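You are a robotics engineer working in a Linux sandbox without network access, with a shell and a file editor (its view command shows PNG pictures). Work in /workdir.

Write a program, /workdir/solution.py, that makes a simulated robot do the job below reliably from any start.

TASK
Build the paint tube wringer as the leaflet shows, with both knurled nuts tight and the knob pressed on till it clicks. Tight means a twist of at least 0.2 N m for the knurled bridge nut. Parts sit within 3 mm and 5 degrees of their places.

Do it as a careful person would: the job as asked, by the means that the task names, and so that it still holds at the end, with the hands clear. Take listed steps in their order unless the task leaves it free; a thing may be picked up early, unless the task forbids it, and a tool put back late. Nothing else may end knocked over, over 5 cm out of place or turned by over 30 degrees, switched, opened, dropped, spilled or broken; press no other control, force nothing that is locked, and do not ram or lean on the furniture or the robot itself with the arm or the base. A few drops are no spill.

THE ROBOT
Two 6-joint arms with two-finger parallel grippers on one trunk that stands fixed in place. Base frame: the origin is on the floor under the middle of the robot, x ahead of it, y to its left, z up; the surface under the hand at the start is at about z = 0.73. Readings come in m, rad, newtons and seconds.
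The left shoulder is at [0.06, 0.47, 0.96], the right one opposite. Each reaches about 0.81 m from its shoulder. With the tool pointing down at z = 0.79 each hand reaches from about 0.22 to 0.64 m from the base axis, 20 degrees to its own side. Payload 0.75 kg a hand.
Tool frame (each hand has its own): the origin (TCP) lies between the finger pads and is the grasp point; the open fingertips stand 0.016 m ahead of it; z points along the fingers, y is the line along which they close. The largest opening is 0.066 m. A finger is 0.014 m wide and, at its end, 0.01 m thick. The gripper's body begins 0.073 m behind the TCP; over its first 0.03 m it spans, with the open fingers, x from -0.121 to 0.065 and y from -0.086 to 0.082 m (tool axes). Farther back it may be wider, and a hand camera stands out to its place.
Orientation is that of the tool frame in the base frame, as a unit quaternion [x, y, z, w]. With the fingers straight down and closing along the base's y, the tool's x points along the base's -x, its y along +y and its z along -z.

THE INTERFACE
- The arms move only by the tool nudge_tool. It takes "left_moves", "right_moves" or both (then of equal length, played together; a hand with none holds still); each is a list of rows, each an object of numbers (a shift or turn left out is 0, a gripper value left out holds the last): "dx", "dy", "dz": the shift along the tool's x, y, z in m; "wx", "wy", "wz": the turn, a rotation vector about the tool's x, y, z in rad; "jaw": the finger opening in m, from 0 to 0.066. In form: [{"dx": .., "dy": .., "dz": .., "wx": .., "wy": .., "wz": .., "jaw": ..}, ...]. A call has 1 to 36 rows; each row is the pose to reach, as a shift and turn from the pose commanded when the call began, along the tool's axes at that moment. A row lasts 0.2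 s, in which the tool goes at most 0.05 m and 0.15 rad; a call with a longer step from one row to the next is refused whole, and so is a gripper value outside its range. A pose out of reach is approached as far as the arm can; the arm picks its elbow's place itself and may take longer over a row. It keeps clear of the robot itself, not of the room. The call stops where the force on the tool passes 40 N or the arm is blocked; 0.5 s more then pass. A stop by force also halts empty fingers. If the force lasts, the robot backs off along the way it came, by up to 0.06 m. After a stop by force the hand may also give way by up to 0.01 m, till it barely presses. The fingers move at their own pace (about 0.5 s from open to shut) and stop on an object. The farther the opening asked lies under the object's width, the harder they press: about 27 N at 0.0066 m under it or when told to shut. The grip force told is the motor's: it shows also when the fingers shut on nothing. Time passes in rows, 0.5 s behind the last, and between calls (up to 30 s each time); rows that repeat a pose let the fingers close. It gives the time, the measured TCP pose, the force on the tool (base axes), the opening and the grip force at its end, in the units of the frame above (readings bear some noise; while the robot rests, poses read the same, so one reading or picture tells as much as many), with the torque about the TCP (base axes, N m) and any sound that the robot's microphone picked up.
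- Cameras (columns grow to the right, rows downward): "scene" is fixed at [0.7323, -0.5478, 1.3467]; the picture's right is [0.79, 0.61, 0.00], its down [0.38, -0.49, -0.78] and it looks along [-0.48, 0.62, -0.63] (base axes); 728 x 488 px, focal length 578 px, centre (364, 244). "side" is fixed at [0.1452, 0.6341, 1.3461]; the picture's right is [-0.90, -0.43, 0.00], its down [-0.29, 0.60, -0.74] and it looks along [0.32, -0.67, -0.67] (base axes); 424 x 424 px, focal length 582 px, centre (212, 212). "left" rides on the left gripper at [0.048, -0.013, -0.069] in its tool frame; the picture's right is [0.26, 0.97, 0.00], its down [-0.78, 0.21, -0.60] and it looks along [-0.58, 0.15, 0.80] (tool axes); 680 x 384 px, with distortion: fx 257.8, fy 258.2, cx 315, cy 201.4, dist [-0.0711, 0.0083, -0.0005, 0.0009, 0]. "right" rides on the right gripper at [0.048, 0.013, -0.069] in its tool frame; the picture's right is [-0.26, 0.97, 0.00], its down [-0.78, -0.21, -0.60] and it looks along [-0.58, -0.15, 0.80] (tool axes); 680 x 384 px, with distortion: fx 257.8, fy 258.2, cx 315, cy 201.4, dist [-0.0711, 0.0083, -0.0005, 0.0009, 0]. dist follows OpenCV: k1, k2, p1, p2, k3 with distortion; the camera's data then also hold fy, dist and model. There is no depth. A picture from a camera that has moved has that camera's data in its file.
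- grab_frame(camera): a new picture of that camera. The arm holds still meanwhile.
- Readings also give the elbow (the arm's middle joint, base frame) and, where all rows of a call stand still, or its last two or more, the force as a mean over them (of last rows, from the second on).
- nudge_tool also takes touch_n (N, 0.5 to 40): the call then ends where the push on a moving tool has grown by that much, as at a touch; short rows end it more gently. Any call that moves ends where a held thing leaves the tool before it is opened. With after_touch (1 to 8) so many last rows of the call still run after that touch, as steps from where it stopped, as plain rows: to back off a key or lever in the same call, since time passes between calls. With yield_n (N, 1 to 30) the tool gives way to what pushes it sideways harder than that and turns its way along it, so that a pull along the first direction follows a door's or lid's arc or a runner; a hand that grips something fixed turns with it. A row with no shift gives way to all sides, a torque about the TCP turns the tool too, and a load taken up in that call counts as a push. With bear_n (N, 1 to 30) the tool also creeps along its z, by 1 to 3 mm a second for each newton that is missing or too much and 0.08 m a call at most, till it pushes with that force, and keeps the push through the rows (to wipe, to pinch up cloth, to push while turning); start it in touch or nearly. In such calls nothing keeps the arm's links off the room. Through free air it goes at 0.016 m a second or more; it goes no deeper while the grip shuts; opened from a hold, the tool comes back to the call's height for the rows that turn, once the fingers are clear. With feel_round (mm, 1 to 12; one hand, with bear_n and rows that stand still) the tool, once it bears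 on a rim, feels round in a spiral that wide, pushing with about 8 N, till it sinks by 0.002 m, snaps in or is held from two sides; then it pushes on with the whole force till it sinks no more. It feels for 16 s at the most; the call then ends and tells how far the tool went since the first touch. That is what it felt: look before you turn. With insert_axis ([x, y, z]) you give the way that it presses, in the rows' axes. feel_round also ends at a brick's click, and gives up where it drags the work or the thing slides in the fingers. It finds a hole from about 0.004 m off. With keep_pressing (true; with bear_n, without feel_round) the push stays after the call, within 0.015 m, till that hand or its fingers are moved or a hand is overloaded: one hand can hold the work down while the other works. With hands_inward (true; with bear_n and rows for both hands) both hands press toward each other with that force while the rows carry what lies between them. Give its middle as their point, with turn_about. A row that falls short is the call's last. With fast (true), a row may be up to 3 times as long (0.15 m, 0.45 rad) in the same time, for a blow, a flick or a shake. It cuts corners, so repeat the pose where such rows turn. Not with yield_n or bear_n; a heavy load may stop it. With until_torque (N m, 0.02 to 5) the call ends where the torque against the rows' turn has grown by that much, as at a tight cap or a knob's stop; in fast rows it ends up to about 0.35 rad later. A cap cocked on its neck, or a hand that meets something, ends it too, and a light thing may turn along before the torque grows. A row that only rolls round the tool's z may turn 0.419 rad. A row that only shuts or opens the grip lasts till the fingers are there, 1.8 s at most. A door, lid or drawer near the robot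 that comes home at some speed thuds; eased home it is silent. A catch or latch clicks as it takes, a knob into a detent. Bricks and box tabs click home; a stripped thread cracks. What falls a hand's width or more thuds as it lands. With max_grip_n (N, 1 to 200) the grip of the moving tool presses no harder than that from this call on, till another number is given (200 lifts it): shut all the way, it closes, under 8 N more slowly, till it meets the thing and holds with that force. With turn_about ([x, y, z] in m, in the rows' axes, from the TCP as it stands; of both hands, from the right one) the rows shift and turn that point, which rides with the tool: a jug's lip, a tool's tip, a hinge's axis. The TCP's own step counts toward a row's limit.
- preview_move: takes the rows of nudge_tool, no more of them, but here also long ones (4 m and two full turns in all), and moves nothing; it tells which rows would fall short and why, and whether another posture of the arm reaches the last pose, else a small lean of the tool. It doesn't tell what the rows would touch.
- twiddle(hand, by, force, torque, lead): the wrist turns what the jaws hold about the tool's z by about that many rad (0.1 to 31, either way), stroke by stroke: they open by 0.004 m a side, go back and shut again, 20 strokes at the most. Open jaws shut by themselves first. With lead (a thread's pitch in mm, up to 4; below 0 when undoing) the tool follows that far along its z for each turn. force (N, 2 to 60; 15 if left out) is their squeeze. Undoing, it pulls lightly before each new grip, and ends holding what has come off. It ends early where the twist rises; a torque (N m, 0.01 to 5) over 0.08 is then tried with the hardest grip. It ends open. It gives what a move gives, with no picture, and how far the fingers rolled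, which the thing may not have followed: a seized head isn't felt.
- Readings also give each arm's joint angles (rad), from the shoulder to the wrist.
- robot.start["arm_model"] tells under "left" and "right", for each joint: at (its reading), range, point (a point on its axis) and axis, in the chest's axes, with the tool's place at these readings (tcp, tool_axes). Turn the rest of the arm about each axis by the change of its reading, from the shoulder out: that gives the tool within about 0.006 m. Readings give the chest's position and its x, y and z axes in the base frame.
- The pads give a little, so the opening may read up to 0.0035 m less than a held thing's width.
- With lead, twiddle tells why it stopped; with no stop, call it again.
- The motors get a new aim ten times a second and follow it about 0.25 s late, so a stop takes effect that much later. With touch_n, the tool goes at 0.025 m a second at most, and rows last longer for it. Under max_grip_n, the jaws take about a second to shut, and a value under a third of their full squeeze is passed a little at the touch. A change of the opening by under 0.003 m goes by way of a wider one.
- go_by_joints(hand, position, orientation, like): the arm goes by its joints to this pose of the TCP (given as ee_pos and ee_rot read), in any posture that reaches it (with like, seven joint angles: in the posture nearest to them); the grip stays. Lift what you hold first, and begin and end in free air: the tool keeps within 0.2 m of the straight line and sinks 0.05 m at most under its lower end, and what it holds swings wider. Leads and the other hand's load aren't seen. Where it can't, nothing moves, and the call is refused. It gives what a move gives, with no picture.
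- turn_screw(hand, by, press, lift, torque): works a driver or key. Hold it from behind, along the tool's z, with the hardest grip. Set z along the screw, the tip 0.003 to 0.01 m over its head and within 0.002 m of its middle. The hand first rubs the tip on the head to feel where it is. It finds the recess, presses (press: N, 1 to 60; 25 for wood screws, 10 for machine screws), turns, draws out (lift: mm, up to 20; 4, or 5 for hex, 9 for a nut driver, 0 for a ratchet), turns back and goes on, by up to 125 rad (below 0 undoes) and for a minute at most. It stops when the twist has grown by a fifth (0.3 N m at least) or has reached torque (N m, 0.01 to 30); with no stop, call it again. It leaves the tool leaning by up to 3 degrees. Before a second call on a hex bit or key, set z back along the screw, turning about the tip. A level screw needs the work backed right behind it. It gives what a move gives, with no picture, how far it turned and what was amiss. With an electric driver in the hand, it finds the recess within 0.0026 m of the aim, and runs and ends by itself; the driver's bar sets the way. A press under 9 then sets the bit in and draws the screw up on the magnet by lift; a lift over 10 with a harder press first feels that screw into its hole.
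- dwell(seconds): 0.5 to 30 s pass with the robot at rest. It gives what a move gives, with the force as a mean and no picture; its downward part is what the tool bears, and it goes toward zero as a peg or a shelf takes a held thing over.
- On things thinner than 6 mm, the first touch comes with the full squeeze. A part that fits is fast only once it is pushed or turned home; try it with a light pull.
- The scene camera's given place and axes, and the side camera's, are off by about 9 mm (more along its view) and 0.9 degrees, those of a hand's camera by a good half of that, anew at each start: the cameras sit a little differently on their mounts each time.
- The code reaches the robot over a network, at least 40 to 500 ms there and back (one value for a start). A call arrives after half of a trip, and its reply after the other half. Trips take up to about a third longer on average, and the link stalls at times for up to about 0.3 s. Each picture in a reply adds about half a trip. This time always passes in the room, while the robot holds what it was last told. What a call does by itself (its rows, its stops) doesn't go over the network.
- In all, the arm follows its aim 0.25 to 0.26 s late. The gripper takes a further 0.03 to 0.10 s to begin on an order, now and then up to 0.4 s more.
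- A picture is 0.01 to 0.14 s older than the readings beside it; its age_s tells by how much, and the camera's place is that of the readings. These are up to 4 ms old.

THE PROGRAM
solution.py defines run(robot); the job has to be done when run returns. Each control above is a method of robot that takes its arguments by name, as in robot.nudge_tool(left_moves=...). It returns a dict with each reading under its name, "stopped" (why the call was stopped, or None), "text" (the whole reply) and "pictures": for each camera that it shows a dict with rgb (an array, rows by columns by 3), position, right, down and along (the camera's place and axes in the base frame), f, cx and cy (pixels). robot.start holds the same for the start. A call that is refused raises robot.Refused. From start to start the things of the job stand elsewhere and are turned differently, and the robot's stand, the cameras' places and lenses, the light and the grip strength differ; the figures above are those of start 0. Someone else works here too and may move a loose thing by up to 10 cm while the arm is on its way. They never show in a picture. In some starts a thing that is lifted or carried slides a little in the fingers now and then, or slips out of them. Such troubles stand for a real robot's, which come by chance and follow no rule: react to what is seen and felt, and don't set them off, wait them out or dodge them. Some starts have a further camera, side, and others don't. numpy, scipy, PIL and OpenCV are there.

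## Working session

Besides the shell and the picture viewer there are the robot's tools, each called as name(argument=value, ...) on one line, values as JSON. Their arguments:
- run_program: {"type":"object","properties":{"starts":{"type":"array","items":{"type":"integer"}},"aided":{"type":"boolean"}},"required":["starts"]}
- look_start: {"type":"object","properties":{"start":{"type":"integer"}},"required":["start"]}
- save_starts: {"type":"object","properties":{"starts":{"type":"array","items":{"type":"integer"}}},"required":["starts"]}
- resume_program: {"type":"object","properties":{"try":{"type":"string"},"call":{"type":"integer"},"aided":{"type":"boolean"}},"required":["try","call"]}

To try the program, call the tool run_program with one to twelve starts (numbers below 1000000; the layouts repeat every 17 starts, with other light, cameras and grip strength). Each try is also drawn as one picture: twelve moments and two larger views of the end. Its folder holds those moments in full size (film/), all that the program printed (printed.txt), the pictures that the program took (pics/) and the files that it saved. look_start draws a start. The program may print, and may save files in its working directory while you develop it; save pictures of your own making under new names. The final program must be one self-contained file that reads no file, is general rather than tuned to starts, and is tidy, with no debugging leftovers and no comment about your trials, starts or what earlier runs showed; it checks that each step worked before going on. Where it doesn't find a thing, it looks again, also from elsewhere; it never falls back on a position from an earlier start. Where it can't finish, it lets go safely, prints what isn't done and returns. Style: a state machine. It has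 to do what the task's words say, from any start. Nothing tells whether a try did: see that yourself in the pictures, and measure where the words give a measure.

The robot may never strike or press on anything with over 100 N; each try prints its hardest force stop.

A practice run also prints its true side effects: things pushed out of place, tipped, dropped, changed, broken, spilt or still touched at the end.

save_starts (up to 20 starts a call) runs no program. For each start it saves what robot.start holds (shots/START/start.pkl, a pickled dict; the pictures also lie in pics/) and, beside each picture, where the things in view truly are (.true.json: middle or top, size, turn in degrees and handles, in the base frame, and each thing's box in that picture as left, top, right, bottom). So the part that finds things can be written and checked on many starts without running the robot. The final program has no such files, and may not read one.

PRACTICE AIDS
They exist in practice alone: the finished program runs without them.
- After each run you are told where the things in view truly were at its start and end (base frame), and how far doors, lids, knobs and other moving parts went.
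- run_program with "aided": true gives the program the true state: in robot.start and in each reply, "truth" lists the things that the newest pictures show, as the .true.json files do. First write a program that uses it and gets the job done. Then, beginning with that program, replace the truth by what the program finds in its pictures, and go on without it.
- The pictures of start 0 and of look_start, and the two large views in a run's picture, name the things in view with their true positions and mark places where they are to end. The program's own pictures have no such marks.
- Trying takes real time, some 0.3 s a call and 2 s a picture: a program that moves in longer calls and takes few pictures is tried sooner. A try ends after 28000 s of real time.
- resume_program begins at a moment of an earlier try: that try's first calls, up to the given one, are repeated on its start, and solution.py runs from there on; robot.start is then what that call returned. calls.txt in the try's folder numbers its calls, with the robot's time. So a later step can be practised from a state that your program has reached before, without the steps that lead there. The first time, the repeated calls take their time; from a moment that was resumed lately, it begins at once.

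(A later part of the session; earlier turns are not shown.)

```bash
cd /workdir; cat src/50_planning* src/60_bench*
```

```text
# ---------------------------------------------------------------------------------------------- room to move

def skin(body, step):
    """Points spread over the surface of a convex body."""
    points = []
    for a, b, c in body[ConvexHull(body).simplices]:
        n = int(max(norm(b - a), norm(c - a), norm(c - b)) / step * 1.5) + 1
        points += [a + (b - a) * i / n + (c - a) * j / n for i in range(n + 1) for j in range(n + 1 - i)]
    points = np.concatenate([body, points])
    return np.concatenate([body, points[np.unique((points / step).round(), axis=0, return_index=True)[1]]])


PALM = MM * np.concatenate([skin(body, 9) for body in (
    block((-24, 24), (-86, 86), (-100, -73)), block((22, 66), (-32, 32), (-95, -69)), rod((42, -100), (42, -235), sides=12),
    prism([(-24, -80), (-112, -92), (-122, -100), (-122, -122), (-80, -140), (-24, -140)], (-24, 24)))])
ONE_FINGER = np.concatenate([skin(finger(0, 1)[k:k + 2].reshape(-1, 3), 4 * MM) for k in range(len(FINGER) - 1)])
RELEASE = 9 * MM
RELAY_COST, DETOUR_COST = 2.0, 15.0
ROOMY_SPOT = np.array([-0.1, -0.08])
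ARC_STEP = 0.135


def fingers(opening):
    one = ONE_FINGER + [0, opening / 2, 0]
    return np.concatenate([one, one * [1, -1, 1]])


class Terrain:
    """The height of everything around the mat, as a map."""

    CELL, CORNER, SIZE = 0.002, np.array([-0.5, -0.6]), (460, 600)
    LEAFLET_FOOT, LEAFLET_SLOPE, LEAFLET_TOP = 0.18, 2.1, 0.27
    MARGINS = ((6 * MM, 16 * MM, 0.0), (4 * MM, 10 * MM, 0.7), (2 * MM, 4 * MM, 3.0))

    def __init__(self, solids):
        self.cells = self.CORNER + self.CELL * np.moveaxis(np.indices(self.SIZE), 0, -1)
        self.floor = floor_at(self.cells).astype(np.float32)
        leaflet = np.minimum((self.cells[..., 0] - self.LEAFLET_FOOT) * self.LEAFLET_SLOPE, self.LEAFLET_TOP)
        self.things = np.where(leaflet > 0, leaflet, -1).astype(np.float32)
        self.maps = {}
        for shape, place in solids:
            for body, planes in zip(shape.bodies, shape.planes):
                self._add(carry(place, body), planes @ inverse(place))

    def _add(self, corners, planes):
        low, high = self._cell(corners.min(0)), self._cell(corners.max(0)) + 1
        area = np.s_[low[0]:high[0], low[1]:high[1]]
        slope = np.where(np.abs(planes[:, 2]) < 1e-4, 1e-4, planes[:, 2])
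        level = -(self.cells[area] @ planes[:, :2].T + planes[:, 3] - 0.5 * MM) / slope
        top, bottom = level[..., slope > 0].min(-1), level[..., slope < 0].max(-1)
        self.things[area] = np.maximum(self.things[area], np.where(top >= bottom, top, -1))

    def _cell(self, points):
        return np.clip(((points[..., :2] - self.CORNER) / self.CELL).round().astype(int), 0, np.array(self.SIZE) - 1)

    def rise(self, points, margin, grazing=False):
        """How far the points must go up to keep the margin; grazing ones may come close to the floor."""
        if (margin, grazing) not in self.maps:
            disc = cv2.getStructuringElement(cv2.MORPH_ELLIPSE, (2 * round(margin / self.CELL) + 1,) * 2)
            floor = cv2.dilate(self.floor, np.ones((3, 3))) if grazing else cv2.dilate(self.floor, disc) + margin
            self.maps[margin, grazing] = np.maximum(floor, cv2.dilate(self.things, disc) + margin)
        return (self.maps[margin, grazing][tuple(self._cell(points).T)] - points[:, 2]).max()

    def tightness(self, tools, opening):
        """A cost for how closely the hand passes other things at these poses; infinite where it would touch."""
        tips, palm = (np.concatenate([carry(tool, points) for tool in tools]) for points in (fingers(opening), PALM))
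        for tip_margin, palm_margin, cost in self.MARGINS:
            if self.rise(tips, tip_margin, grazing=True) <= 0 and self.rise(palm, palm_margin) <= 0:
                return cost
        return np.inf


def backed(tool, distance):
    return shifted(tool, -distance * tool[:3, 2])


def raised(place, height):
    return shifted(place, height * EZ)


def strain(arm, tool):
    """A cost that grows as the arm nears its full stretch, where it is least exact."""
    return (max(0.0, arm.stretch(tool) - 0.555) / 0.025) ** 2


def awkwardness(arm, tool):
    """Strain, jaws that close aslant, and a twisted wrist."""
    return strain(arm, tool) + 6 * tool[2, 1] ** 2 + 0.05 * norm(arm.joints(tool)[[3, 5]])


class Choice:
    """An arm, a grip, and the tool's pose for them."""

    def __init__(self, cost, arm, grip, tool):
        self.cost, self.arm, self.grip, self.tool = cost, arm, grip, tool
        self.arc = None

    @property
    def total(self):
        return self.cost + self.grip.cost


def choose(arm, grip, places, terrain, way_in=None):
    """The best of a part's equivalent poses to hold it in. With way_in, the part comes from that side."""
    best = Choice(np.inf, arm, grip, None)
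    tools = [place @ grip.tool for place in places]
    tools = [tool for tool in tools if tool[2, 2] < -0.5 and arm.reaches(tool)]
    for cost, _, tool in sorted((awkwardness(arm, t), i, t) for i, t in enumerate(tools)):
        if cost >= best.cost:
            break
        path = [backed(tool, distance) for distance in (0, 0.008, 0.02, 0.045)]
        opening = grip.opening
        if way_in is not None:
            path += [shifted(tool, way_in * distance) for distance in (0.02, 0.04)]
            opening = grip.width + RELEASE
        cost += terrain.tightness(path, opening)
        if cost < best.cost and all(arm.reaches(step, REACH + 0.008) for step in path):
            best = Choice(cost, arm, grip, tool)
    return best


def choices(arms, kind, grips, place, terrain, way_in=None):
    """Every arm and grip that can hold a part in this pose."""
    found = (choose(arm, grip, [place @ turned for turned in kind.turns], terrain, way_in) for arm in arms for grip in grips)
    return {(choice.arm, choice.grip): choice for choice in found if choice.cost < np.inf}


def turning_choices(arms, seat, terrain):
    """Every arm and grip that can turn a nut on this seat, each with its longest clockwise arc of angles.
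    Where the stud is too far for an upright tool, a leaning one swings round the stud's axis."""
    found = {}
    for arm, grip in ((arm, grip) for arm in arms for grip in NUT_KIND.fine_grips if grip.tool[2, 2] < -0.75):
        arcs, roll = [[]], -np.inf
        for angle in -ARC_STEP * np.arange(4 * np.pi / ARC_STEP):
            tool = seat @ pose(rot_z(angle)) @ grip.tool
            fine = arm.reaches(raised(tool, 0.01)) and abs(arm.joints(tool)[5]) < 2.8 and arm.joints(tool)[4] > 0.45
            if not fine or arm.joints(tool)[5] < roll:
                arcs.append([])
            if fine and terrain.tightness([raised(tool, 3 * MM)], grip.opening) < np.inf:
                arcs[-1].append(angle)
            else:
                arcs.append([])
            roll = arm.joints(tool)[5] if fine else -np.inf
        arc = np.array(max(arcs, key=len))
        if len(arc) > 6:
            tool = seat @ pose(rot_z(arc[0])) @ grip.tool
            found[arm, grip] = Choice(100 / len(arc) - 2.5 - grip.cost / 2, arm, grip, tool)
            found[arm, grip].arc = arc
    return found


def free_spots(kind, place, terrain):
    """Poses on the bare mat where a part may be put down for a while."""
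    for rot in kind.next_rests(place):
        for x in np.arange(-0.14, 0.141, 0.035):
            for y in np.arange(-0.225, 0.226, 0.0375):
                spot = kind.lying(rot, np.array([x, y]))
                outline = carry(spot, kind.shape.points)
                if (np.abs(outline[:, :2]) < MAT_HALF - 0.008).all() and terrain.rise(outline * [1, 1, 0] + 1e-4, 0.012, True) <= 0:
                    yield spot


def cheapest(found, count):
    """Of each arm's choices, the few that cost least."""
    found = sorted(found, key=lambda choice: choice.total)
    return [choice for k, choice in enumerate(found) if sum(other.arm is choice.arm for other in found[:k]) < count]


def relay(kind, place, firsts, puts, terrain, limit=np.inf):
    """The best way to lay a part down so that it can go on from there: its cost, the pick, and the pose to lay it in."""
    best, lasts = (limit, None, None), cheapest(puts.values(), 6)
    least = min([first.total for first in firsts], default=0.0)
    for spot in free_spots(kind, place, terrain):
        base = RELAY_COST + 3 * (norm(spot[:2, 3] - place[:2, 3]) + norm(spot[:2, 3]))
        ends = [spot @ turned for turned in kind.turns]
        onward = DETOUR_COST + 30 * norm(spot[:2, 3] - ROOMY_SPOT)
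        for last in lasts:
            if last.total < min(best[0] - base - least, onward):
                onward = min(onward, last.total + choose(last.arm, last.grip, ends, terrain).cost)
        for first in firsts:
            cost = base + onward + first.total
            if cost < best[0]:
                put = choose(first.arm, first.grip.shut, ends, terrain, EZ)
                if cost + put.cost < best[0]:
                    best = (cost + put.cost, first, put.tool @ inverse(put.grip.tool))
    return best


def plan(arms, kind, place, puts, terrain):
    """How to bring a part to one of the puts: the pick, and the put unless the part has to be laid down first."""
    picks = choices(arms, kind, kind.fine_grips, place, terrain)
    direct = [(picks[key].cost + put.total, picks[key], put) for key, put in puts.items() if key in picks]
    cost, pick, put = min(direct, key=lambda option: option[0], default=(np.inf, None, None))
    if cost > RELAY_COST + min(put.total for put in puts.values()) + 1:
        picks.update(choices(arms, kind, [grip for grip in kind.grips if grip.rough], place, terrain))
        cost, first, _ = relay(kind, place, cheapest(picks.values(), 10 if place[2, 2] > -0.3 else 60), puts, terrain, cost)
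        if first is not None:
            pick, put = first, None
    LOG("plan", cost, pick and pick.arm.side, pick and pick.tool, put and put.tool)
    return pick, put
# ---------------------------------------------------------------------------------------------- handling

TOUR = ((0, 0.06, 0.30, 0, 0, 0), (0, 0.06, 0.26, -50, 0, 0), (0, 0.06, 0.22, -100, 0, 0), (0, 0.06, 0.22, -40, 20, 0),
        (0, 0.06, 0.22, -10, 0, 25), (0, 0.06, 0.22, 20, -15, 0), (0, 0.06, 0.22, 60, 0, 0), (0, 0.06, 0.22, 100, 0, -10),
        (0, 0.06, 0.22, 40, 10, -20), (0, 0.06, 0.2, 0, 0, 0))
SWEEP = ((-0.07, 0.2, 0.24, 0), (0.08, 0.2, 0.24, -40), (0, 0.25, 0.24, 60), (0.09, 0.03, 0.24, -150), (0.06, 0, 0.24, 20), (-0.1, 0, 0.24, 90))
UNKNOWN = Shape([block((-200, 180), (-430, 400), (0, 92))], step=500)
CLEARANCE = 16 * MM
HOVER = 0.045
FINGERTIPS = np.array([[0, -0.02, 0.01], [0, 0.02, 0.01]])
AT_REST = np.array([4 * MM, 4 * MM, 0.6 * MM, 0.015, 0.015, 0.06])
CAMERA_DOUBT = np.array([1 * MM, 1 * MM, 1 * MM, 0.008, 0.008, 0.008])
FRAME_TOP, FRAME_SEEN = EZ * CHEEK_TOP * MM, 0.4
IN_FINGERS = np.array([3 * MM, 0.3 * MM, 2.5 * MM, 0.025, 0.1, 0.012])


class Part:
    """A thing of the job: where it is, and who holds it how."""

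    def __init__(self, name, kind):
        self.name, self.kind = name, kind
        self.place = None
        self.arm = self.held = self.width = None
        self.fitted = False


class Bench:
    """The two arms and all that is known about the things before them."""

    def __init__(self, robot, parts):
        mat = find_mat([View(picture) for picture in robot.start["pictures"].values()])
        self.arms = self.left, self.right = Arm(robot, "left", mat), Arm(robot, "right", mat)
        self.frame = Part("frame", FRAME_KIND)
        self.parts = parts
        self.parked = set()

    def solids(self, *without):
        things = [part for part in [self.frame, *self.parts] if part.place is not None and part.arm is None and part not in without]
        return [(ROBOT_SLAB, self.slab), (FIXTURES, np.eye(4))] + [(part.kind.shape, part.place) for part in things]

    @property
    def slab(self):
        base = self.left.model.base
        return pose(rot_z(yaw_of(base)), [*base[:2, 3], -MAT_HEIGHT])

    def terrain(self, *without):
        unsure = any(part.place is None for part in [self.frame, *self.parts])
        return Terrain(self.solids(*without) + [(UNKNOWN, np.eye(4))] * unsure)

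    def load_of(self, arm):
        return next((part for part in self.parts if part.arm is arm), None)

    def put_frame(self, place):
        for part in self.parts:
            if part.fitted:
                part.place = place @ inverse(self.frame.place) @ part.place
        self.frame.place = place

    # ------------------------------------------------------------------ going about

    def outline(self, arm):
        load = self.load_of(arm)
        points = [PALM, fingers(arm.opening)]
        return np.concatenate(points + [carry(load.held, load.kind.shape.points)] if load else points)

    def travel(self, arm, goal):
        """Takes the hand to a pose, as high over everything as it must and no higher."""
        terrain, points, stops = self.terrain(), self.outline(arm), [arm.tool, goal]
        way, smooth = arm.way_through(stops)
        if not smooth:
            stops[1:1] = [arm.pulled_in(pose(swing(end[:3, 2], -EZ) @ end[:3, :3], end[:3, 3])) for end in stops]
            way, _ = arm.way_through(stops)
        height = max(tool[2, 3] + terrain.rise(carry(tool, points), CLEARANCE) for tool in way)
        corners = [arm.pulled_in(raised(stop, max(0.0, height - stop[2, 3]))) for k, stop in enumerate(stops)
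                   if height > stop[2, 3] + MM or 0 < k < len(stops) - 1]
        self.parked.discard(arm)
        if not arm.move(*corners, goal, speed=0.022 if self.load_of(arm) else 0.032, wait=2):
            raise Trouble(f"the {arm.side} arm was stopped on its way")

    def park(self, arm):
        if arm not in self.parked:
            self.travel(arm, arm.model.base @ pose(DOWN, [0.33, 0.45 * arm.outward, 1.0]))
            self.parked.add(arm)

    def other(self, arm):
        return self.right if arm is self.left else self.left

    def vantage(self, arm, target, distance, yaw, lean=(0, 0), slide=0.0):
        """A pose from which the camera sees the target: leaning, or sliding toward the shoulder, till it is in reach."""
        out = unit((target - arm.root) * [1, 1, 0])
        heading = rot_z(np.arctan2(out[1], out[0]))
        terrain, points = self.terrain(), self.outline(arm)
        for k in range(14):
            tilt = np.radians([lean[0] * arm.outward, lean[1] - (0 if slide else 3.5 * k), 0])
            rot = turn(heading @ tilt) @ heading @ rot_z(np.radians(yaw) * arm.outward) @ DOWN
            camera = pose(rot) @ arm.model.mount
            tool = pose(rot, target - out * slide * k - distance * camera[:3, :3] @ unit([0, -0.3, 1]) - camera[:3, 3])
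            tool = raised(tool, max(0.0, terrain.rise(carry(tool, points), CLEARANCE) + 0.01))
            if arm.reaches(tool, 0.578):
                return tool
        return None

    def views_from(self, arm, stations, learn=False):
        views = []
        self.park(self.other(arm))
        for station in stations:
            tool = self.vantage(arm, *station)
            if tool is not None:
                self.travel(arm, tool)
                views.append(arm.look(learn))
        return views

    # ------------------------------------------------------------------ looking

    def calibrate(self, arm):
        """Shows the mat to the hand's camera from many postures, and gives the pictures."""
        stations = [(np.array([x, y * arm.outward, 0]), distance, yaw, lean, 0.02) for x, y, distance, yaw, *lean in TOUR]
        views = self.views_from(arm, stations, learn=True) + self.sweep(arm, learn=True)
        if len(arm.model.sightings) < 8:
            raise Trouble(f"the {arm.side} camera cannot make out the mat's grid")
        return [view for view in views if view.located]

    def sweep(self, arm, learn=False, twist=0):
        stations = [(np.array([x, y * arm.outward, 0]), distance, yaw + twist) for x, y, distance, yaw in SWEEP]
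        return self.views_from(arm, stations, learn)

    def recognise(self, parts, views):
        """Searches the pictures for these parts. Gives those that are still missing."""
        for part in parts:
            part.place = None
        for part in parts:
            if part.place is None:
                alike = [other for other in parts if other.kind is part.kind]
                for other, (place, score) in zip(alike, search(part.kind, views, self.solids(), len(alike))):
                    other.place = place
                    LOG("found", other.name, place, score)
        return [part for part in parts if part.place is None]

    def relocate(self, part, arm):
        """Finds a part that is no longer where it was: first close by, then all over the table."""
        spot = part.place[:3, 3] * [1, 1, 0]
        part.place = None
        views = self.views_from(arm, [(spot, 0.25, yaw) for yaw in (-70, 0, 70)])
        if self.recognise([part], views):
            self.search_everywhere([part], views)

    def search_everywhere(self, parts, views=()):
        views = list(views)
        for twist in (0, 45, -45):
            for arm in self.arms:
                views += self.sweep(arm, twist=twist)
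            parts = self.recognise(parts, views[-20:])
            if not parts:
                return
        raise Trouble("cannot find the " + " and the ".join(part.name for part in parts))

    def measure(self, part, view, spread=AT_REST):
        """Corrects a lying part's pose from a close picture. False if it is not there."""
        place, score = rate(part.kind, part.place, [view], self.solids(part), spread, (10, 6, 3))
        LOG("measure", part.name, gap(place, part.place), score)
        if score > 0.25:
            part.place = place
        return score > 0.25

    def measure_frame(self, view, arm):
        """Corrects where the frame stands; where no grid was seen, also the height and lean of the camera."""
        frame, load = self.frame.place, self.load_of(arm)
        others = self.solids(self.frame) + ([(load.kind.shape, view.tool @ load.held)] if load else [])
        spread = np.diag(FLAT ** 2) + spread_about(view.place, CAMERA_DOUBT / (6 if view.located else 1), frame[:3, 3])
        place, score = max((fit(FRAME, frame, [view], spread, others, spans) for spans in ((5, 3), (14, 9, 5, 3))), key=lambda found: found[1])
        LOG("frame", gap(place, frame), score)
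        if score > FRAME_SEEN:
            self.put_frame(pose(rot_z(yaw_of(place)), carry(place, FRAME_TOP) * [1, 1, 0]))
            fix = self.frame.place @ inverse(place)
            arm.touch_up, view.place, view.tool = fix @ arm.touch_up, fix @ view.place, fix @ view.tool
        return score > FRAME_SEEN

    def measure_load(self, part, view):
        """Corrects how the part sits between the fingers."""
        arm = part.arm
        if not part.width - 4.5 * MM < arm.opening < part.width + 3.5 * MM:
            raise Trouble(f"the {part.name} left the fingers")
        guess = view.tool @ part.held
        place, score = fit(part.kind.shape, guess, [view], spread_about(view.tool, IN_FINGERS, guess[:3, 3]), (), (12, 6, 3))
        LOG("load", part.name, gap(inverse(view.tool) @ place, part.held), score, arm.opening)
        part.held, part.place = inverse(view.tool) @ place, place

    # ------------------------------------------------------------------ taking and leaving

    def pick(self, part, choice):
        """Takes a part up. False if it was not where it had been seen."""
        arm, grip = choice.arm, choice.grip
        part.place = choice.tool @ inverse(grip.tool)
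        self.park(self.other(arm))
        arm.set_jaws(grip.opening)
        self.travel(arm, backed(choice.tool, HOVER))
        if not self.measure(part, arm.look()) or norm((part.place @ grip.tool - choice.tool)[:3, 3]) > 5 * MM:
            self.relocate(part, arm)
            return False
        tool = part.place @ grip.tool
        for distance in (0.02, 0.007, 0.0):
            arm.move(backed(tool, distance), speed=0.008)
        arm.settle(tool, FINGERTIPS, EZ, 1.0 * MM, 1.3 * MM)
        LOG("at grip", part.name, gap(arm.tool, tool), arm.force)
        if norm(gap(arm.tool, tool)[:3]) > 4 * MM:
            raise Trouble(f"the fingers did not get round the {part.name}")
        held = inverse(arm.tool) @ part.place
        arm.set_jaws(0)
        part.arm, part.width, part.fitted = arm, grip.width, False
        part.held = part.kind.between_jaws(held)
        arm.move(arm.pulled_in(raised(tool, 0.025)), speed=0.01)
        self.measure_load(part, arm.look())
        return True

    def let_go(self, part):
        arm = part.arm
        part.place = arm.tool @ part.held
        arm.relax()
        arm.set_jaws(min(OPEN, part.width + RELEASE))
        part.arm = None
        tool = arm.tool
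        arm.move(backed(tool, 0.012), backed(tool, HOVER), speed=0.01)

    def lay_down(self, part, puts):
        """Puts the held part on the mat where a hand can best take it on to one of the puts."""
        arm = part.arm
        hold = Choice(0.0, arm, Grip(inverse(part.held), part.width, part.width + RELEASE, 0.0), arm.tool)
        cost, _, spot = relay(part.kind, part.place, [hold], puts, self.terrain())
        LOG("lay", part.name, cost, spot)
        if spot is None:
            raise Trouble(f"there is no room to lay the {part.name} down")
        self.travel(arm, arm.pulled_in(raised(spot, 0.025) @ inverse(part.held)))
        self.measure_load(part, arm.look())
        for height in (0.012, 0.004, 0.0):
            arm.move(raised(spot, height) @ inverse(part.held), speed=0.006, free=height > 0)
        LOG("laid", gap(arm.tool @ part.held, spot), arm.force)
        self.let_go(part)
        part.place = shifted(spot, (part.place - spot)[:3, 3] * [1, 1, 0])

    def fetch(self, part, puts):
        """Gets the part into a hand that can fit it, and gives that hand's choice among the puts."""
        if not puts:
            raise Trouble(f"no hand reaches the place of the {part.name}")
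        for _ in range(6):
            pick, put = plan(self.arms, part.kind, part.place, puts, self.terrain(part))
            if pick is None:
                raise Trouble(f"no hand can take the {part.name}")
            if self.pick(part, pick):
                if put is not None:
                    return put
                self.lay_down(part, puts)
        raise Trouble(f"could not get hold of the {part.name}")
```

```bash
cd /workdir; cat src/70_job*; cat dev/go.py dev/harness.py dev/ov.py
```

```text
# ---------------------------------------------------------------------------------------------- the job

STEEL_SEAT = pose(ALONG_SHAFT, np.array([SLOT_X, 0, 38]) * MM)
BRASS_SEAT = pose(ALONG_SHAFT, np.array([SLOT_X, 0, 59.5]) * MM)
BRIDGE_SEAT = pose(None, np.array([STUD_X - 10, 0, CHEEK_TOP]) * MM)
NUT_SEATS = [pose(None, np.array([STUD_X, y, CHEEK_TOP + BRIDGE_THICK]) * MM) for y in (STUD_Y, -STUD_Y)]
KNOB_SEAT = pose(ALONG_SHAFT, np.array([SLOT_X, -53.5, 38]) * MM)
THREAD_START, LEAD, FEEL_HEIGHT = 6.3 * MM, 1 * MM / (2 * np.pi), 0.9 * MM
APPROACH, CAUGHT, SNAP_TRAVEL = 8 * MM, 3.5 * MM, 2.5 * MM
WIGGLES = np.array([2, 3, 4, 4]) * MM
SEATED = np.array([2 * MM, 2 * MM, 2 * MM, 0.04, 0.04, 0.04])
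ON_STUD = np.array([0.3 * MM, 0.3 * MM, 3 * MM, 0.005, 0.005, 1e-4])
NUDGES = np.array([[0, 0], [0, 0], [0.8, 0], [-0.8, 0], [0, 0.8], [0, -0.8]]) * MM
TIGHT, ROLL_FRICTION = 0.2, 0.05


class Job:
    """The assembly as a state machine: each state is a method that gives the next state."""

    def __init__(self, robot):
        self.steel, self.brass = Part("steel roller", STEEL_KIND), Part("brass roller", BRASS_KIND)
        self.bridge, self.knob = Part("bridge", BRIDGE_KIND), Part("knob", KNOB_KIND)
        self.nuts = [Part("nut", NUT_KIND), Part("nut", NUT_KIND)]
        self.bench = Bench(robot, [self.steel, self.brass, self.bridge, *self.nuts, self.knob])
        self.tight = [False, False]
        self.troubles = 0

    # ------------------------------------------------------------------ states

    def start(self):
        bench = self.bench
        for arm in bench.arms:
            arm.reset_command()
        views = bench.calibrate(bench.right) + bench.calibrate(bench.left)
        missing = bench.recognise([bench.frame, *bench.parts], views)
        if missing:
            bench.search_everywhere(missing, views)
        return self.fit_steel

    def fit_steel(self):
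        self.lower_in(self.steel, STEEL_SEAT, 47 * MM)
        return self.fit_brass

    def fit_brass(self):
        self.lower_in(self.brass, BRASS_SEAT, 26 * MM)
        return self.fit_bridge

    def fit_bridge(self):
        self.lower_in(self.bridge, BRIDGE_SEAT, (STUD_TOP - CHEEK_TOP) * MM)
        return self.fit_left_nut

    def fit_left_nut(self):
        self.nuts.sort(key=lambda nut: -nut.place[1, 3])
        self.screw_on(0)
        return self.fit_right_nut

    def fit_right_nut(self):
        self.screw_on(1)
        return self.fit_knob

    def fit_knob(self):
        bench, knob = self.bench, self.knob
        way_in = -bench.frame.place[:3, 1]
        goal = shifted(self.at(KNOB_SEAT), way_in * 3 * MM)
        seat = self.take(knob, choices(bench.arms, KNOB_KIND, KNOB_KIND.fine_grips, goal, bench.terrain(knob), way_in), KNOB_SEAT)
        arm = knob.arm
        arm.sounds.clear()
        aim = self.thread(knob, shifted(seat, -EY * SNAP_TRAVEL), -EY, 14.5 * MM - SNAP_TRAVEL) + SNAP_TRAVEL
        while not any("snap" in sound or "click" in sound for sound in arm.sounds):
            aim -= 1.5 * MM
            if aim < -16 * MM:
                raise Trouble("the knob did not click")
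            self.push(knob, seat, -EY * aim)
            LOG("press", aim * 1e3, self.offset(knob, seat) * 1e3, arm.force)
        self.leave(knob, seat)
        return self.finish

    def finish(self):
        for arm in self.bench.arms:
            self.bench.park(arm)
        print("The wringer is built.")

    # ------------------------------------------------------------------ putting parts in

    def at(self, seat):
        return self.bench.frame.place @ seat

    def take(self, part, puts, seat):
        """Fetches the part, and gives its seat turned as suits the hand."""
        frame = self.bench.frame.place
        put = self.bench.fetch(part, puts)
        return pose((inverse(frame) @ put.tool @ inverse(put.grip.tool))[:3, :3], seat[:3, 3])

    def tool_for(self, part, seat, offset):
        return self.at(shifted(seat, offset)) @ inverse(part.held)

    def offset(self, part, seat):
        """Where the held part is from its seat, in the frame's axes."""
        return (inverse(self.bench.frame.place) @ part.arm.tool @ part.held)[:3, 3] - seat[:3, 3]

    def check_both(self, part):
        view = part.arm.look()
        self.bench.measure_load(part, view)
        if not self.bench.measure_frame(view, part.arm):
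            raise Trouble("the frame is not where it was")

    def push(self, part, seat, offset):
        if not part.arm.move(self.tool_for(part, seat, offset), speed=0.004, free=False):
            raise Trouble(f"the hand was stopped while fitting the {part.name}")

    def slide(self, part, seat, way_in, entry, nudge):
        """Feeds the part toward its seat in steps, keeping it lined up, till it is there or stays behind. Gives the aim reached."""
        arm, axis = part.arm, self.at(pose())[:3, :3] @ way_in
        guides = carry(part.held, part.kind.guides)
        aim, slack, stuck_at, wiggles = entry + APPROACH, 0.0, np.inf, []
        while True:
            distance = self.offset(part, seat) @ way_in
            LOG("slide", aim * 1e3, self.offset(part, seat) * 1e3, arm.force)
            if distance > entry + MM:
                slack = min(distance - aim, 3.5 * MM)
            behind = distance - aim - slack
            if distance < stuck_at - 1.5 * MM:
                stuck_at, wiggles = distance, list(WIGGLES)
            if distance < 0.3 * MM or behind > CAUGHT and (distance < 1.5 * MM or not wiggles):
                return aim
            if behind > CAUGHT:
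                LOG("  wiggle")
                arm.wiggle(wiggles.pop(0))
                aim -= MM
            else:
                close = -MM < distance - entry < 4.5 * MM
                if behind < CAUGHT / 2:
                    arm.settle(self.tool_for(part, seat, way_in * distance + nudge), guides, axis, (0.6 if close else 1.1) * MM, tries=1 + 2 * close)
                aim -= 2 * MM if abs(distance - entry) < 6 * MM or behind > CAUGHT / 2 else 3.5 * MM
            self.push(part, seat, way_in * aim + nudge)

    def thread(self, part, seat, way_in, entry):
        """Lines the held part up before its entry and slides it in; tries anew where it catches. Gives the aim reached."""
        arm = part.arm
        self.bench.travel(arm, arm.pulled_in(self.tool_for(part, seat, way_in * (entry + 0.024))))
        for nudge in NUDGES @ np.array([EX, np.cross(way_in, EX)]):
            arm.move(self.tool_for(part, seat, way_in * (entry + APPROACH + 0.005)), speed=0.006)
            self.check_both(part)
            arm.move(self.tool_for(part, seat, way_in * (entry + APPROACH) + nudge), speed=0.004)
            aim = self.slide(part, seat, way_in, entry, nudge)
            self.check_both(part)
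            tilt = angle_between(part.place[:3, 2], self.at(seat)[:3, 2])
            LOG("threaded", self.offset(part, seat) * 1e3, np.degrees(tilt))
            if self.offset(part, seat) @ way_in < min(2.5 * MM, entry / 2) and tilt < 0.09:
                return aim
        raise Trouble(f"the {part.name} does not go into its place")

    def leave(self, part, seat):
        """Lets go, and sees that the part sits in its place."""
        bench, arm = self.bench, part.arm
        bench.let_go(part)
        part.place, part.fitted = self.at(seat), True
        view = arm.look()
        there = bench.measure_frame(view, arm) and bench.measure(part, view, SEATED)
        miss = gap(part.place, self.at(seat))
        if not there or norm(miss[:3]) > 2.8 * MM or angle_between(part.place[:3, 2], self.at(seat)[:3, 2]) > 0.07:
            part.fitted = False
            raise Trouble(f"the {part.name} does not sit in its place")
        part.place = self.at(seat)

    def lower_in(self, part, seat, entry):
        bench = self.bench
        seat = self.take(part, choices(bench.arms, part.kind, part.kind.fine_grips, self.at(seat), bench.terrain(part), EZ), seat)
        self.thread(part, seat, EZ, entry)
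        self.leave(part, seat)

    # ------------------------------------------------------------------ nuts

    def screw_on(self, side):
        bench, nut, seat = self.bench, self.nuts[side], NUT_SEATS[side]
        put = bench.fetch(nut, turning_choices(bench.arms, self.at(seat), bench.terrain(nut)))
        arm, arc = put.arm, put.arc
        LOG("arc", len(arc), np.degrees(np.arccos(-put.grip.tool[2, 2])))
        self.thread(nut, raised(seat, THREAD_START) @ pose(rot_z(arc[0])), EZ, (STUD_TOP - CHEEK_TOP - BRIDGE_THICK) * MM - THREAD_START)
        arm.relax()
        nut.arm, nut.fitted = None, True
        height, unseen, twists = THREAD_START, 0.0, []
        for _ in range(int(14 * 2 * np.pi / np.ptp(arc)) + 2):
            turned = self.stroke(put, seat, height, twists)
            height, unseen = max(0.0, height - LEAD * turned), unseen + turned
            if unseen > 9 or height < FEEL_HEIGHT:
                height, unseen = self.nut_height(nut, seat, height, arm), 0.0
            if is_tight(twists) and height < FEEL_HEIGHT:
                self.tight[side] = True
                break
            self.grip_again(put, seat, height)
        nut.width, nut.held = put.grip.width, inverse(arm.tool) @ self.at(seat)
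        nut.arm = arm
        self.leave(nut, seat)
        if not self.tight[side]:
            raise Trouble("a nut does not get tight")

    def stroke(self, put, seat, height, twists):
        """Turns the held nut clockwise about its stud, near its seat in short steps that add to the twists felt. Gives the angle done."""
        arm, axis = put.arm, self.at(seat)
        start = inverse(axis) @ arm.tool
        angles = put.arc[0] - put.arc
        tools = [axis @ pose(rot_z(-angle), -EZ * min(LEAD * angle, max(height, 0))) @ start for angle in angles]
        done = 0
        while done < len(angles) - 1 and not is_tight(twists) and abs(arm.opening - put.grip.width) < 3 * MM:
            goal = min(max(done + 2, int((height - FEEL_HEIGHT) / LEAD / ARC_STEP)), len(angles) - 1)
            if not arm.swing_round(tools, done, goal, wait=2):
                raise Trouble("the hand was stopped while turning a nut")
            done = goal
            if height - LEAD * angles[done] < FEEL_HEIGHT:
                twists.append(-arm.torque @ arm.tool[:3, 2] / -arm.tool[2, 2] - ROLL_FRICTION)
            LOG("stroke", angles[done], (height - LEAD * angles[done]) * 1e3, gap(arm.tool, tools[done]), arm.opening, arm.force, -arm.torque @ arm.tool[:3, 2], arm.torque[2])
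        return angles[done]

    def nut_height(self, nut, seat, guess, arm):
        view = arm.look()
        nut.place = self.at(raised(seat, guess))
        if not (self.bench.measure_frame(view, arm) and self.bench.measure(nut, view, ON_STUD)):
            nut.fitted = False
            raise Trouble("a nut is not on its stud")
        return nut.place[2, 3] - seat[2, 3]

    def grip_again(self, put, seat, height):
        """Opens, swings back to the start of the arc and takes hold of the nut anew."""
        arm, arc = put.arm, put.arc
        arm.relax()
        arm.set_jaws(put.grip.opening)
        level = raised(self.at(seat), max(1.5 * MM, height - MM))
        here = arc[0] - (arc[0] + 0.3 - yaw_of(inverse(level) @ arm.tool @ inverse(put.grip.tool))) % (2 * np.pi) + 0.3
        tools = [level @ pose(rot_z(a)) @ put.grip.tool for a in np.linspace(here, arc[0], int(abs(arc[0] - here) / ARC_STEP) + 2)]
        arm.swing_round(tools, 0, len(tools) - 1)
        middle = carry(inverse(put.grip.tool), [NUT_KIND.centre])
        if not arm.settle(tools[-1], middle, EZ, 0.9 * MM, 1.8 * MM) and norm(gap(arm.tool, tools[-1])[:3]) > 3.5 * MM:
            raise Trouble("the hand cannot get round the nut")
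        arm.set_jaws(0)
        if abs(arm.opening - put.grip.width) > 3 * MM:
            raise Trouble("a nut is not on its stud")
        arm.relax()


def is_tight(twists):
    """Whether the twist has been high twice running, or fairly high for so long that the fingers must have slipped."""
    return any(len(twists) >= count and np.median(twists[-count:]) > level for count, level in ((2, TIGHT + 0.1), (4, TIGHT + 0.05), (7, TIGHT)))


def run(robot):
    job = Job(robot)
    state = job.start
    while state:
        state = state()
import sys; sys.path.insert(0,'/workdir/dev')
import main,harness as H,traceback,numpy as np
def drive(robot,job,state,until=None):
    try:
        while state and state.__name__!=until:
            state=state(); H.save(robot,job,state and state.__name__)
    except Exception as e:
        main.LOG(traceback.format_exc()); print('FAILED',state.__name__,robot.n,repr(e))
    print('calls',robot.n,'t',robot.clock)
def resume(robot,run,n,name,until=None):
    robot,job=H.resume(robot,run,n)
    for a in job.bench.arms: a.__dict__.setdefault('trim',np.zeros(6))
    drive(robot,job,getattr(job,name),until)
def whole(robot):
    robot=H.wrap(robot); job=main.Job(robot); drive(robot,job,job.start)
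"""dev only: logs views, counts calls, pickles state"""
import pickle, sys, os, time, copy, numpy as np
np.set_printoptions(precision=1,suppress=True,linewidth=190)
import main
class Proxy:
    def __init__(s,robot): s._r=robot; s.start=robot.start; s.Refused=robot.Refused; s.n=0; s.truth=robot.start.get('truth'); s.f=open('replies.txt','a'); s.clock=0
    def __getattr__(s,k):
        if k.startswith('__'): raise AttributeError(k)
        def f(**kw):
            r=getattr(s._r,k)(**kw)
            s.n+=1
            if r.get('truth'): s.truth=r['truth']
            s.clock=r.get('clock',s.clock)
            sides=[x for x in('left','right') if x+'_moves' in kw or kw.get('hand')==x] or ['left','right']
            t=[l for l in r['text'].splitlines() if not l.startswith(('chest','left_elbow','right_elbow','truth','left_ee_rot','right_ee_rot')+tuple(x+'_' for x in('left','right') if x not in sides))]
            print(s.n,k,{a:(b if not a.endswith('moves') else len(b)) for a,b in kw.items()},' | '.join(t),file=s.f,flush=True)
            odd=[l for l in t if not l.startswith(('left_','right_','clock','taken','left joints','right joints'))]
            if odd: main.LOG('!!',*odd)
            return r
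        return f
def consts():
    d={}
    for k,v in vars(main).items():
        if isinstance(v,(main.Shape,main.Kind)): d[id(v)]=k
    return d
class P(pickle.Pickler):
    def persistent_id(s,o): return 'robot' if isinstance(o,Proxy) else s.c.get(id(o))
def dump(o,name):
    with open(name,'wb') as f: p=P(f); p.c=consts(); p.dump(o)
def load(name,robot=None):
    class U(pickle.Unpickler):
        def persistent_load(s,i): return robot if i=='robot' else getattr(main,i)
    with open(name,'rb') as f: return U(f).load()
def log_views(main):
    look=main.Arm.look
    def f(self,*a,**k):
        v=look(self,*a,**k); v.side=self.side; v.call=self.robot.n; v.opening=self.opening; v.truth=self.robot.truth; v.mount=self.model.mount
        w=copy.copy(v); w.__dict__.pop('soft',None); w.fingers=None
        os.makedirs('views',exist_ok=True); dump(w,f'views/{v.call:04d}.pkl')
        if not v.located: main.LOG('(unlocated)')
        return v
    main.Arm.look=f
    send=main.Arm._send
    def h(self,commands,**k):
        r=send(self,commands,**k)
        with open('moves.pkl','ab') as f: pickle.dump(dict(n=self.robot.n,side=self.side,ok=r,cmd=np.array([main.backward(self.shoulder,c) for c in commands]),q=self.q,force=self.force,torque=self.torque,aim=self.aim,ways=self.ways,lag=self.friction.state.copy(),shoulder=self.shoulder,clock=self.robot.clock),f)
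        return r
    main.Arm._send=h
    fit=main.fit
    def g(shape,guess,views,*a,**k):
        r=fit(shape,guess,views,*a,**k)
        if len(views)==1 and hasattr(views[0],'call'):
            with open('fits.pkl','ab') as f: pickle.dump((views[0].call,consts().get(id(shape)),guess,r[0],r[1],views[0].place),f)
        return r
    main.fit=g
def fits(run,name='fits'):
    out=[]
    with open(f'/workdir/runs/{run}/{name}.pkl','rb') as f:
        try:
            while 1: out.append(pickle.load(f))
        except EOFError: return out
def views(run):
    import glob
    return [load(f) for f in sorted(glob.glob(f'/workdir/runs/{run}/views/*.pkl'))]
def fmt(x):
    if isinstance(x,np.ndarray):
        if x.shape==(4,4):
            return f'<{x[0,3]*1e3:.1f},{x[1,3]*1e3:.1f},{x[2,3]*1e3:.1f} y{np.degrees(main.yaw_of(x)):.0f} t{np.degrees(np.arccos(min(1,abs(x[2,2])))):.0f}>'
        if x.shape==(6,): return '['+' '.join(f'{v*1e3:.1f}' for v in x[:3])+'|'+' '.join(f'{v:.1f}' for v in np.degrees(x[3:]))+']'
        return '['+' '.join(f'{v:.3g}' for v in x.ravel())+']'
    if isinstance(x,(float,np.floating)): return f'{x:.3g}'
    return str(x)
def wrap(robot,n=0,echo=False):
    robot=Proxy(robot); robot.n=n; log_views(main); f=open('log.txt','a')
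    def LOG(*a):
        line=f'{robot.n} '+' '.join(map(fmt,a)); print(line,file=f,flush=True)
        if echo: print(line)
    main.LOG=LOG
    return robot
def save(robot,o,tag=''): dump(o,f'state_{robot.n}.pkl'); main.LOG('== state',robot.n,tag,f't={robot.clock}')
def resume(robot,run,n,echo=False):
    robot=wrap(robot,n,echo); return robot,load(f'/workdir/runs/{run}/state_{n}.pkl',robot)
from data import *
import main
run=sys.argv[1]; calls=eval(sys.argv[2]); zoom=float(sys.argv[3]) if len(sys.argv)>3 else 1; F=H.fits(run); ims=[]
for c in calls:
    v=H.load(f'/workdir/runs/{run}/views/{c:04d}.pkl'); v.fingers=finger_mask(v,v.mount,v.opening); best={}
    for n,name,g,p,s,place in F:
        if n==c and (name not in best or s>best[name][1]): best[name]=(v.place@inverse(place)@p,s)
    items=[(getattr(main,k),p) for k,(p,s) in best.items()]; items.sort(key=lambda i:i[0] is FRAME)
    if not items: ims.append(np.ascontiguousarray(v.rgb[...,::-1])); continue
    cen=None if zoom>1 else v.place[:3,3]+v.place[:3,:3]@v.rays(np.array([340.,192]))*.1
    im=overlay(v,items,(680,384),zoom=zoom,centre=cen); cv2.putText(im,f'{c} '+' '.join(f'{k[:3]} {s:.2f}' for k,(p,s) in best.items()),(4,14),0,.5,(0,255,255)); ims.append(im)
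mont(ims,'/workdir/v/a.png',2)
```

```bash
cd /workdir; tail -8 runs/030_start11/replies.txt | cut -c1-900; ls runs/030_start11 runs/030_start11/film
```

```text
182 nudge_tool {'right_moves': 3} clock: 336.5 | right_ee_pos: [0.4982, -0.1742, 0.7694] | right_contact_force: [-2.4, -2.8, 2.0] | right_ft_torque: [-0.01, 0.05, -0.04] | right_gripper_width: 0.0549 | right_gripper_force: 0.2 | right_joint angles: [0.805, 0.84, 0.0, 1.379, -0.731, 0.977, 2.381] | right joints allow a turn about the tool's z of: [0.524, -5.411]
183 nudge_tool {'right_moves': 2} clock: 337.5 | right_ee_pos: [0.5005, -0.1761, 0.7641] | right_contact_force: [-2.7, -1.9, 2.2] | right_ft_torque: [-0.04, 0.06, -0.01] | right_gripper_width: 0.0549 | right_gripper_force: 0.0 | right_joint angles: [0.799, 0.852, 0.0, 1.375, -0.737, 0.967, 2.384] | right joints allow a turn about the tool's z of: [0.524, -5.411]
184 nudge_tool {'right_moves': 2} clock: 338.4 | right_ee_pos: [0.5032, -0.1761, 0.7651] | right_contact_force: [-1.6, -2.4, 1.7] | right_ft_torque: [-0.02, 0.06, -0.06] | right_gripper_width: 0.0549 | right_gripper_force: 0.1 | right_joint angles: [0.798, 0.853, 0.0, 1.374, -0.752, 0.965, 2.402] | right joints allow a turn about the tool's z of: [0.524, -5.411]
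185 nudge_tool {'right_moves': 2} clock: 339.4 | right_ee_pos: [0.502, -0.1755, 0.764] | right_contact_force: [-2.6, -3.2, 0.8] | right_ft_torque: [0.03, -0.04, 0.02] | right_gripper_width: 0.0549 | right_gripper_force: 0.0 | right_joint angles: [0.798, 0.853, 0.0, 1.374, -0.742, 0.965, 2.388] | right joints allow a turn about the tool's z of: [0.524, -5.411]
186 nudge_tool {'right_moves': 3} clock: 340.8 | right_ee_pos: [0.5021, -0.175, 0.7639] | right_contact_force: [-2.4, -1.9, 1.9] | right_mean force: [-2.52, -2.05, 1.44] | right_ft_torque: [-0.07, -0.08, 0.03] | right_gripper_width: 0.0451 | right_gripper_force: 33.1 | right_joint angles: [0.798, 0.855, 0.0, 1.368, -0.735, 0.967, 2.375] | right joints allow a turn about the tool's z of: [0.524, -5.411]
187 nudge_tool {'right_moves': 4} clock: 342.2 | right_ee_pos: [0.5017, -0.1761, 0.7843] | right_contact_force: [2.8, 2.7, -2.9] | right_ft_torque: [0.04, -0.03, 0.0] | right_gripper_width: 0.0451 | right_gripper_force: 33.2 | right_joint angles: [0.798, 0.815, 0.0, 1.37, -0.716, 1.005, 2.339] | right joints allow a turn about the tool's z of: [0.698, -5.411]
188 grab_frame {'camera': 'right'} taken
189 nudge_tool {'right_moves': 36} clock: 345.6 | right_ee_pos: [0.5061, -0.1674, 0.8879] | right_contact_force: [1.6, 1.5, -0.2] | right_ft_torque: [0.02, 0.02, 0.04] | right_gripper_width: 0.0002 | right_gripper_force: 25.9 | right_joint angles: [0.787, 0.642, 0.0, 1.292, -0.592, 1.154, 2.016] | right joints allow a turn about the tool's z of: [1.047, -5.061] | heard: thud | stopped in row 13 (right hand): the held thing left the tool; the commanded pose is now the measured one
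runs/030_start11:
calls.txt
film
film.png
fits.pkl
log.txt
moves.pkl
pics
printed.txt
replies.txt
solution.py
state_123.pkl
state_175.pkl
views

runs/030_start11/film:
00_171s.png
01_181s.png
02_196s.png
03_207s.png
04_218s.png
05_230s.png
06_268s.png
07_282s.png
08_301s.png
09_323s.png
10_341s.png
11_346s.png
```

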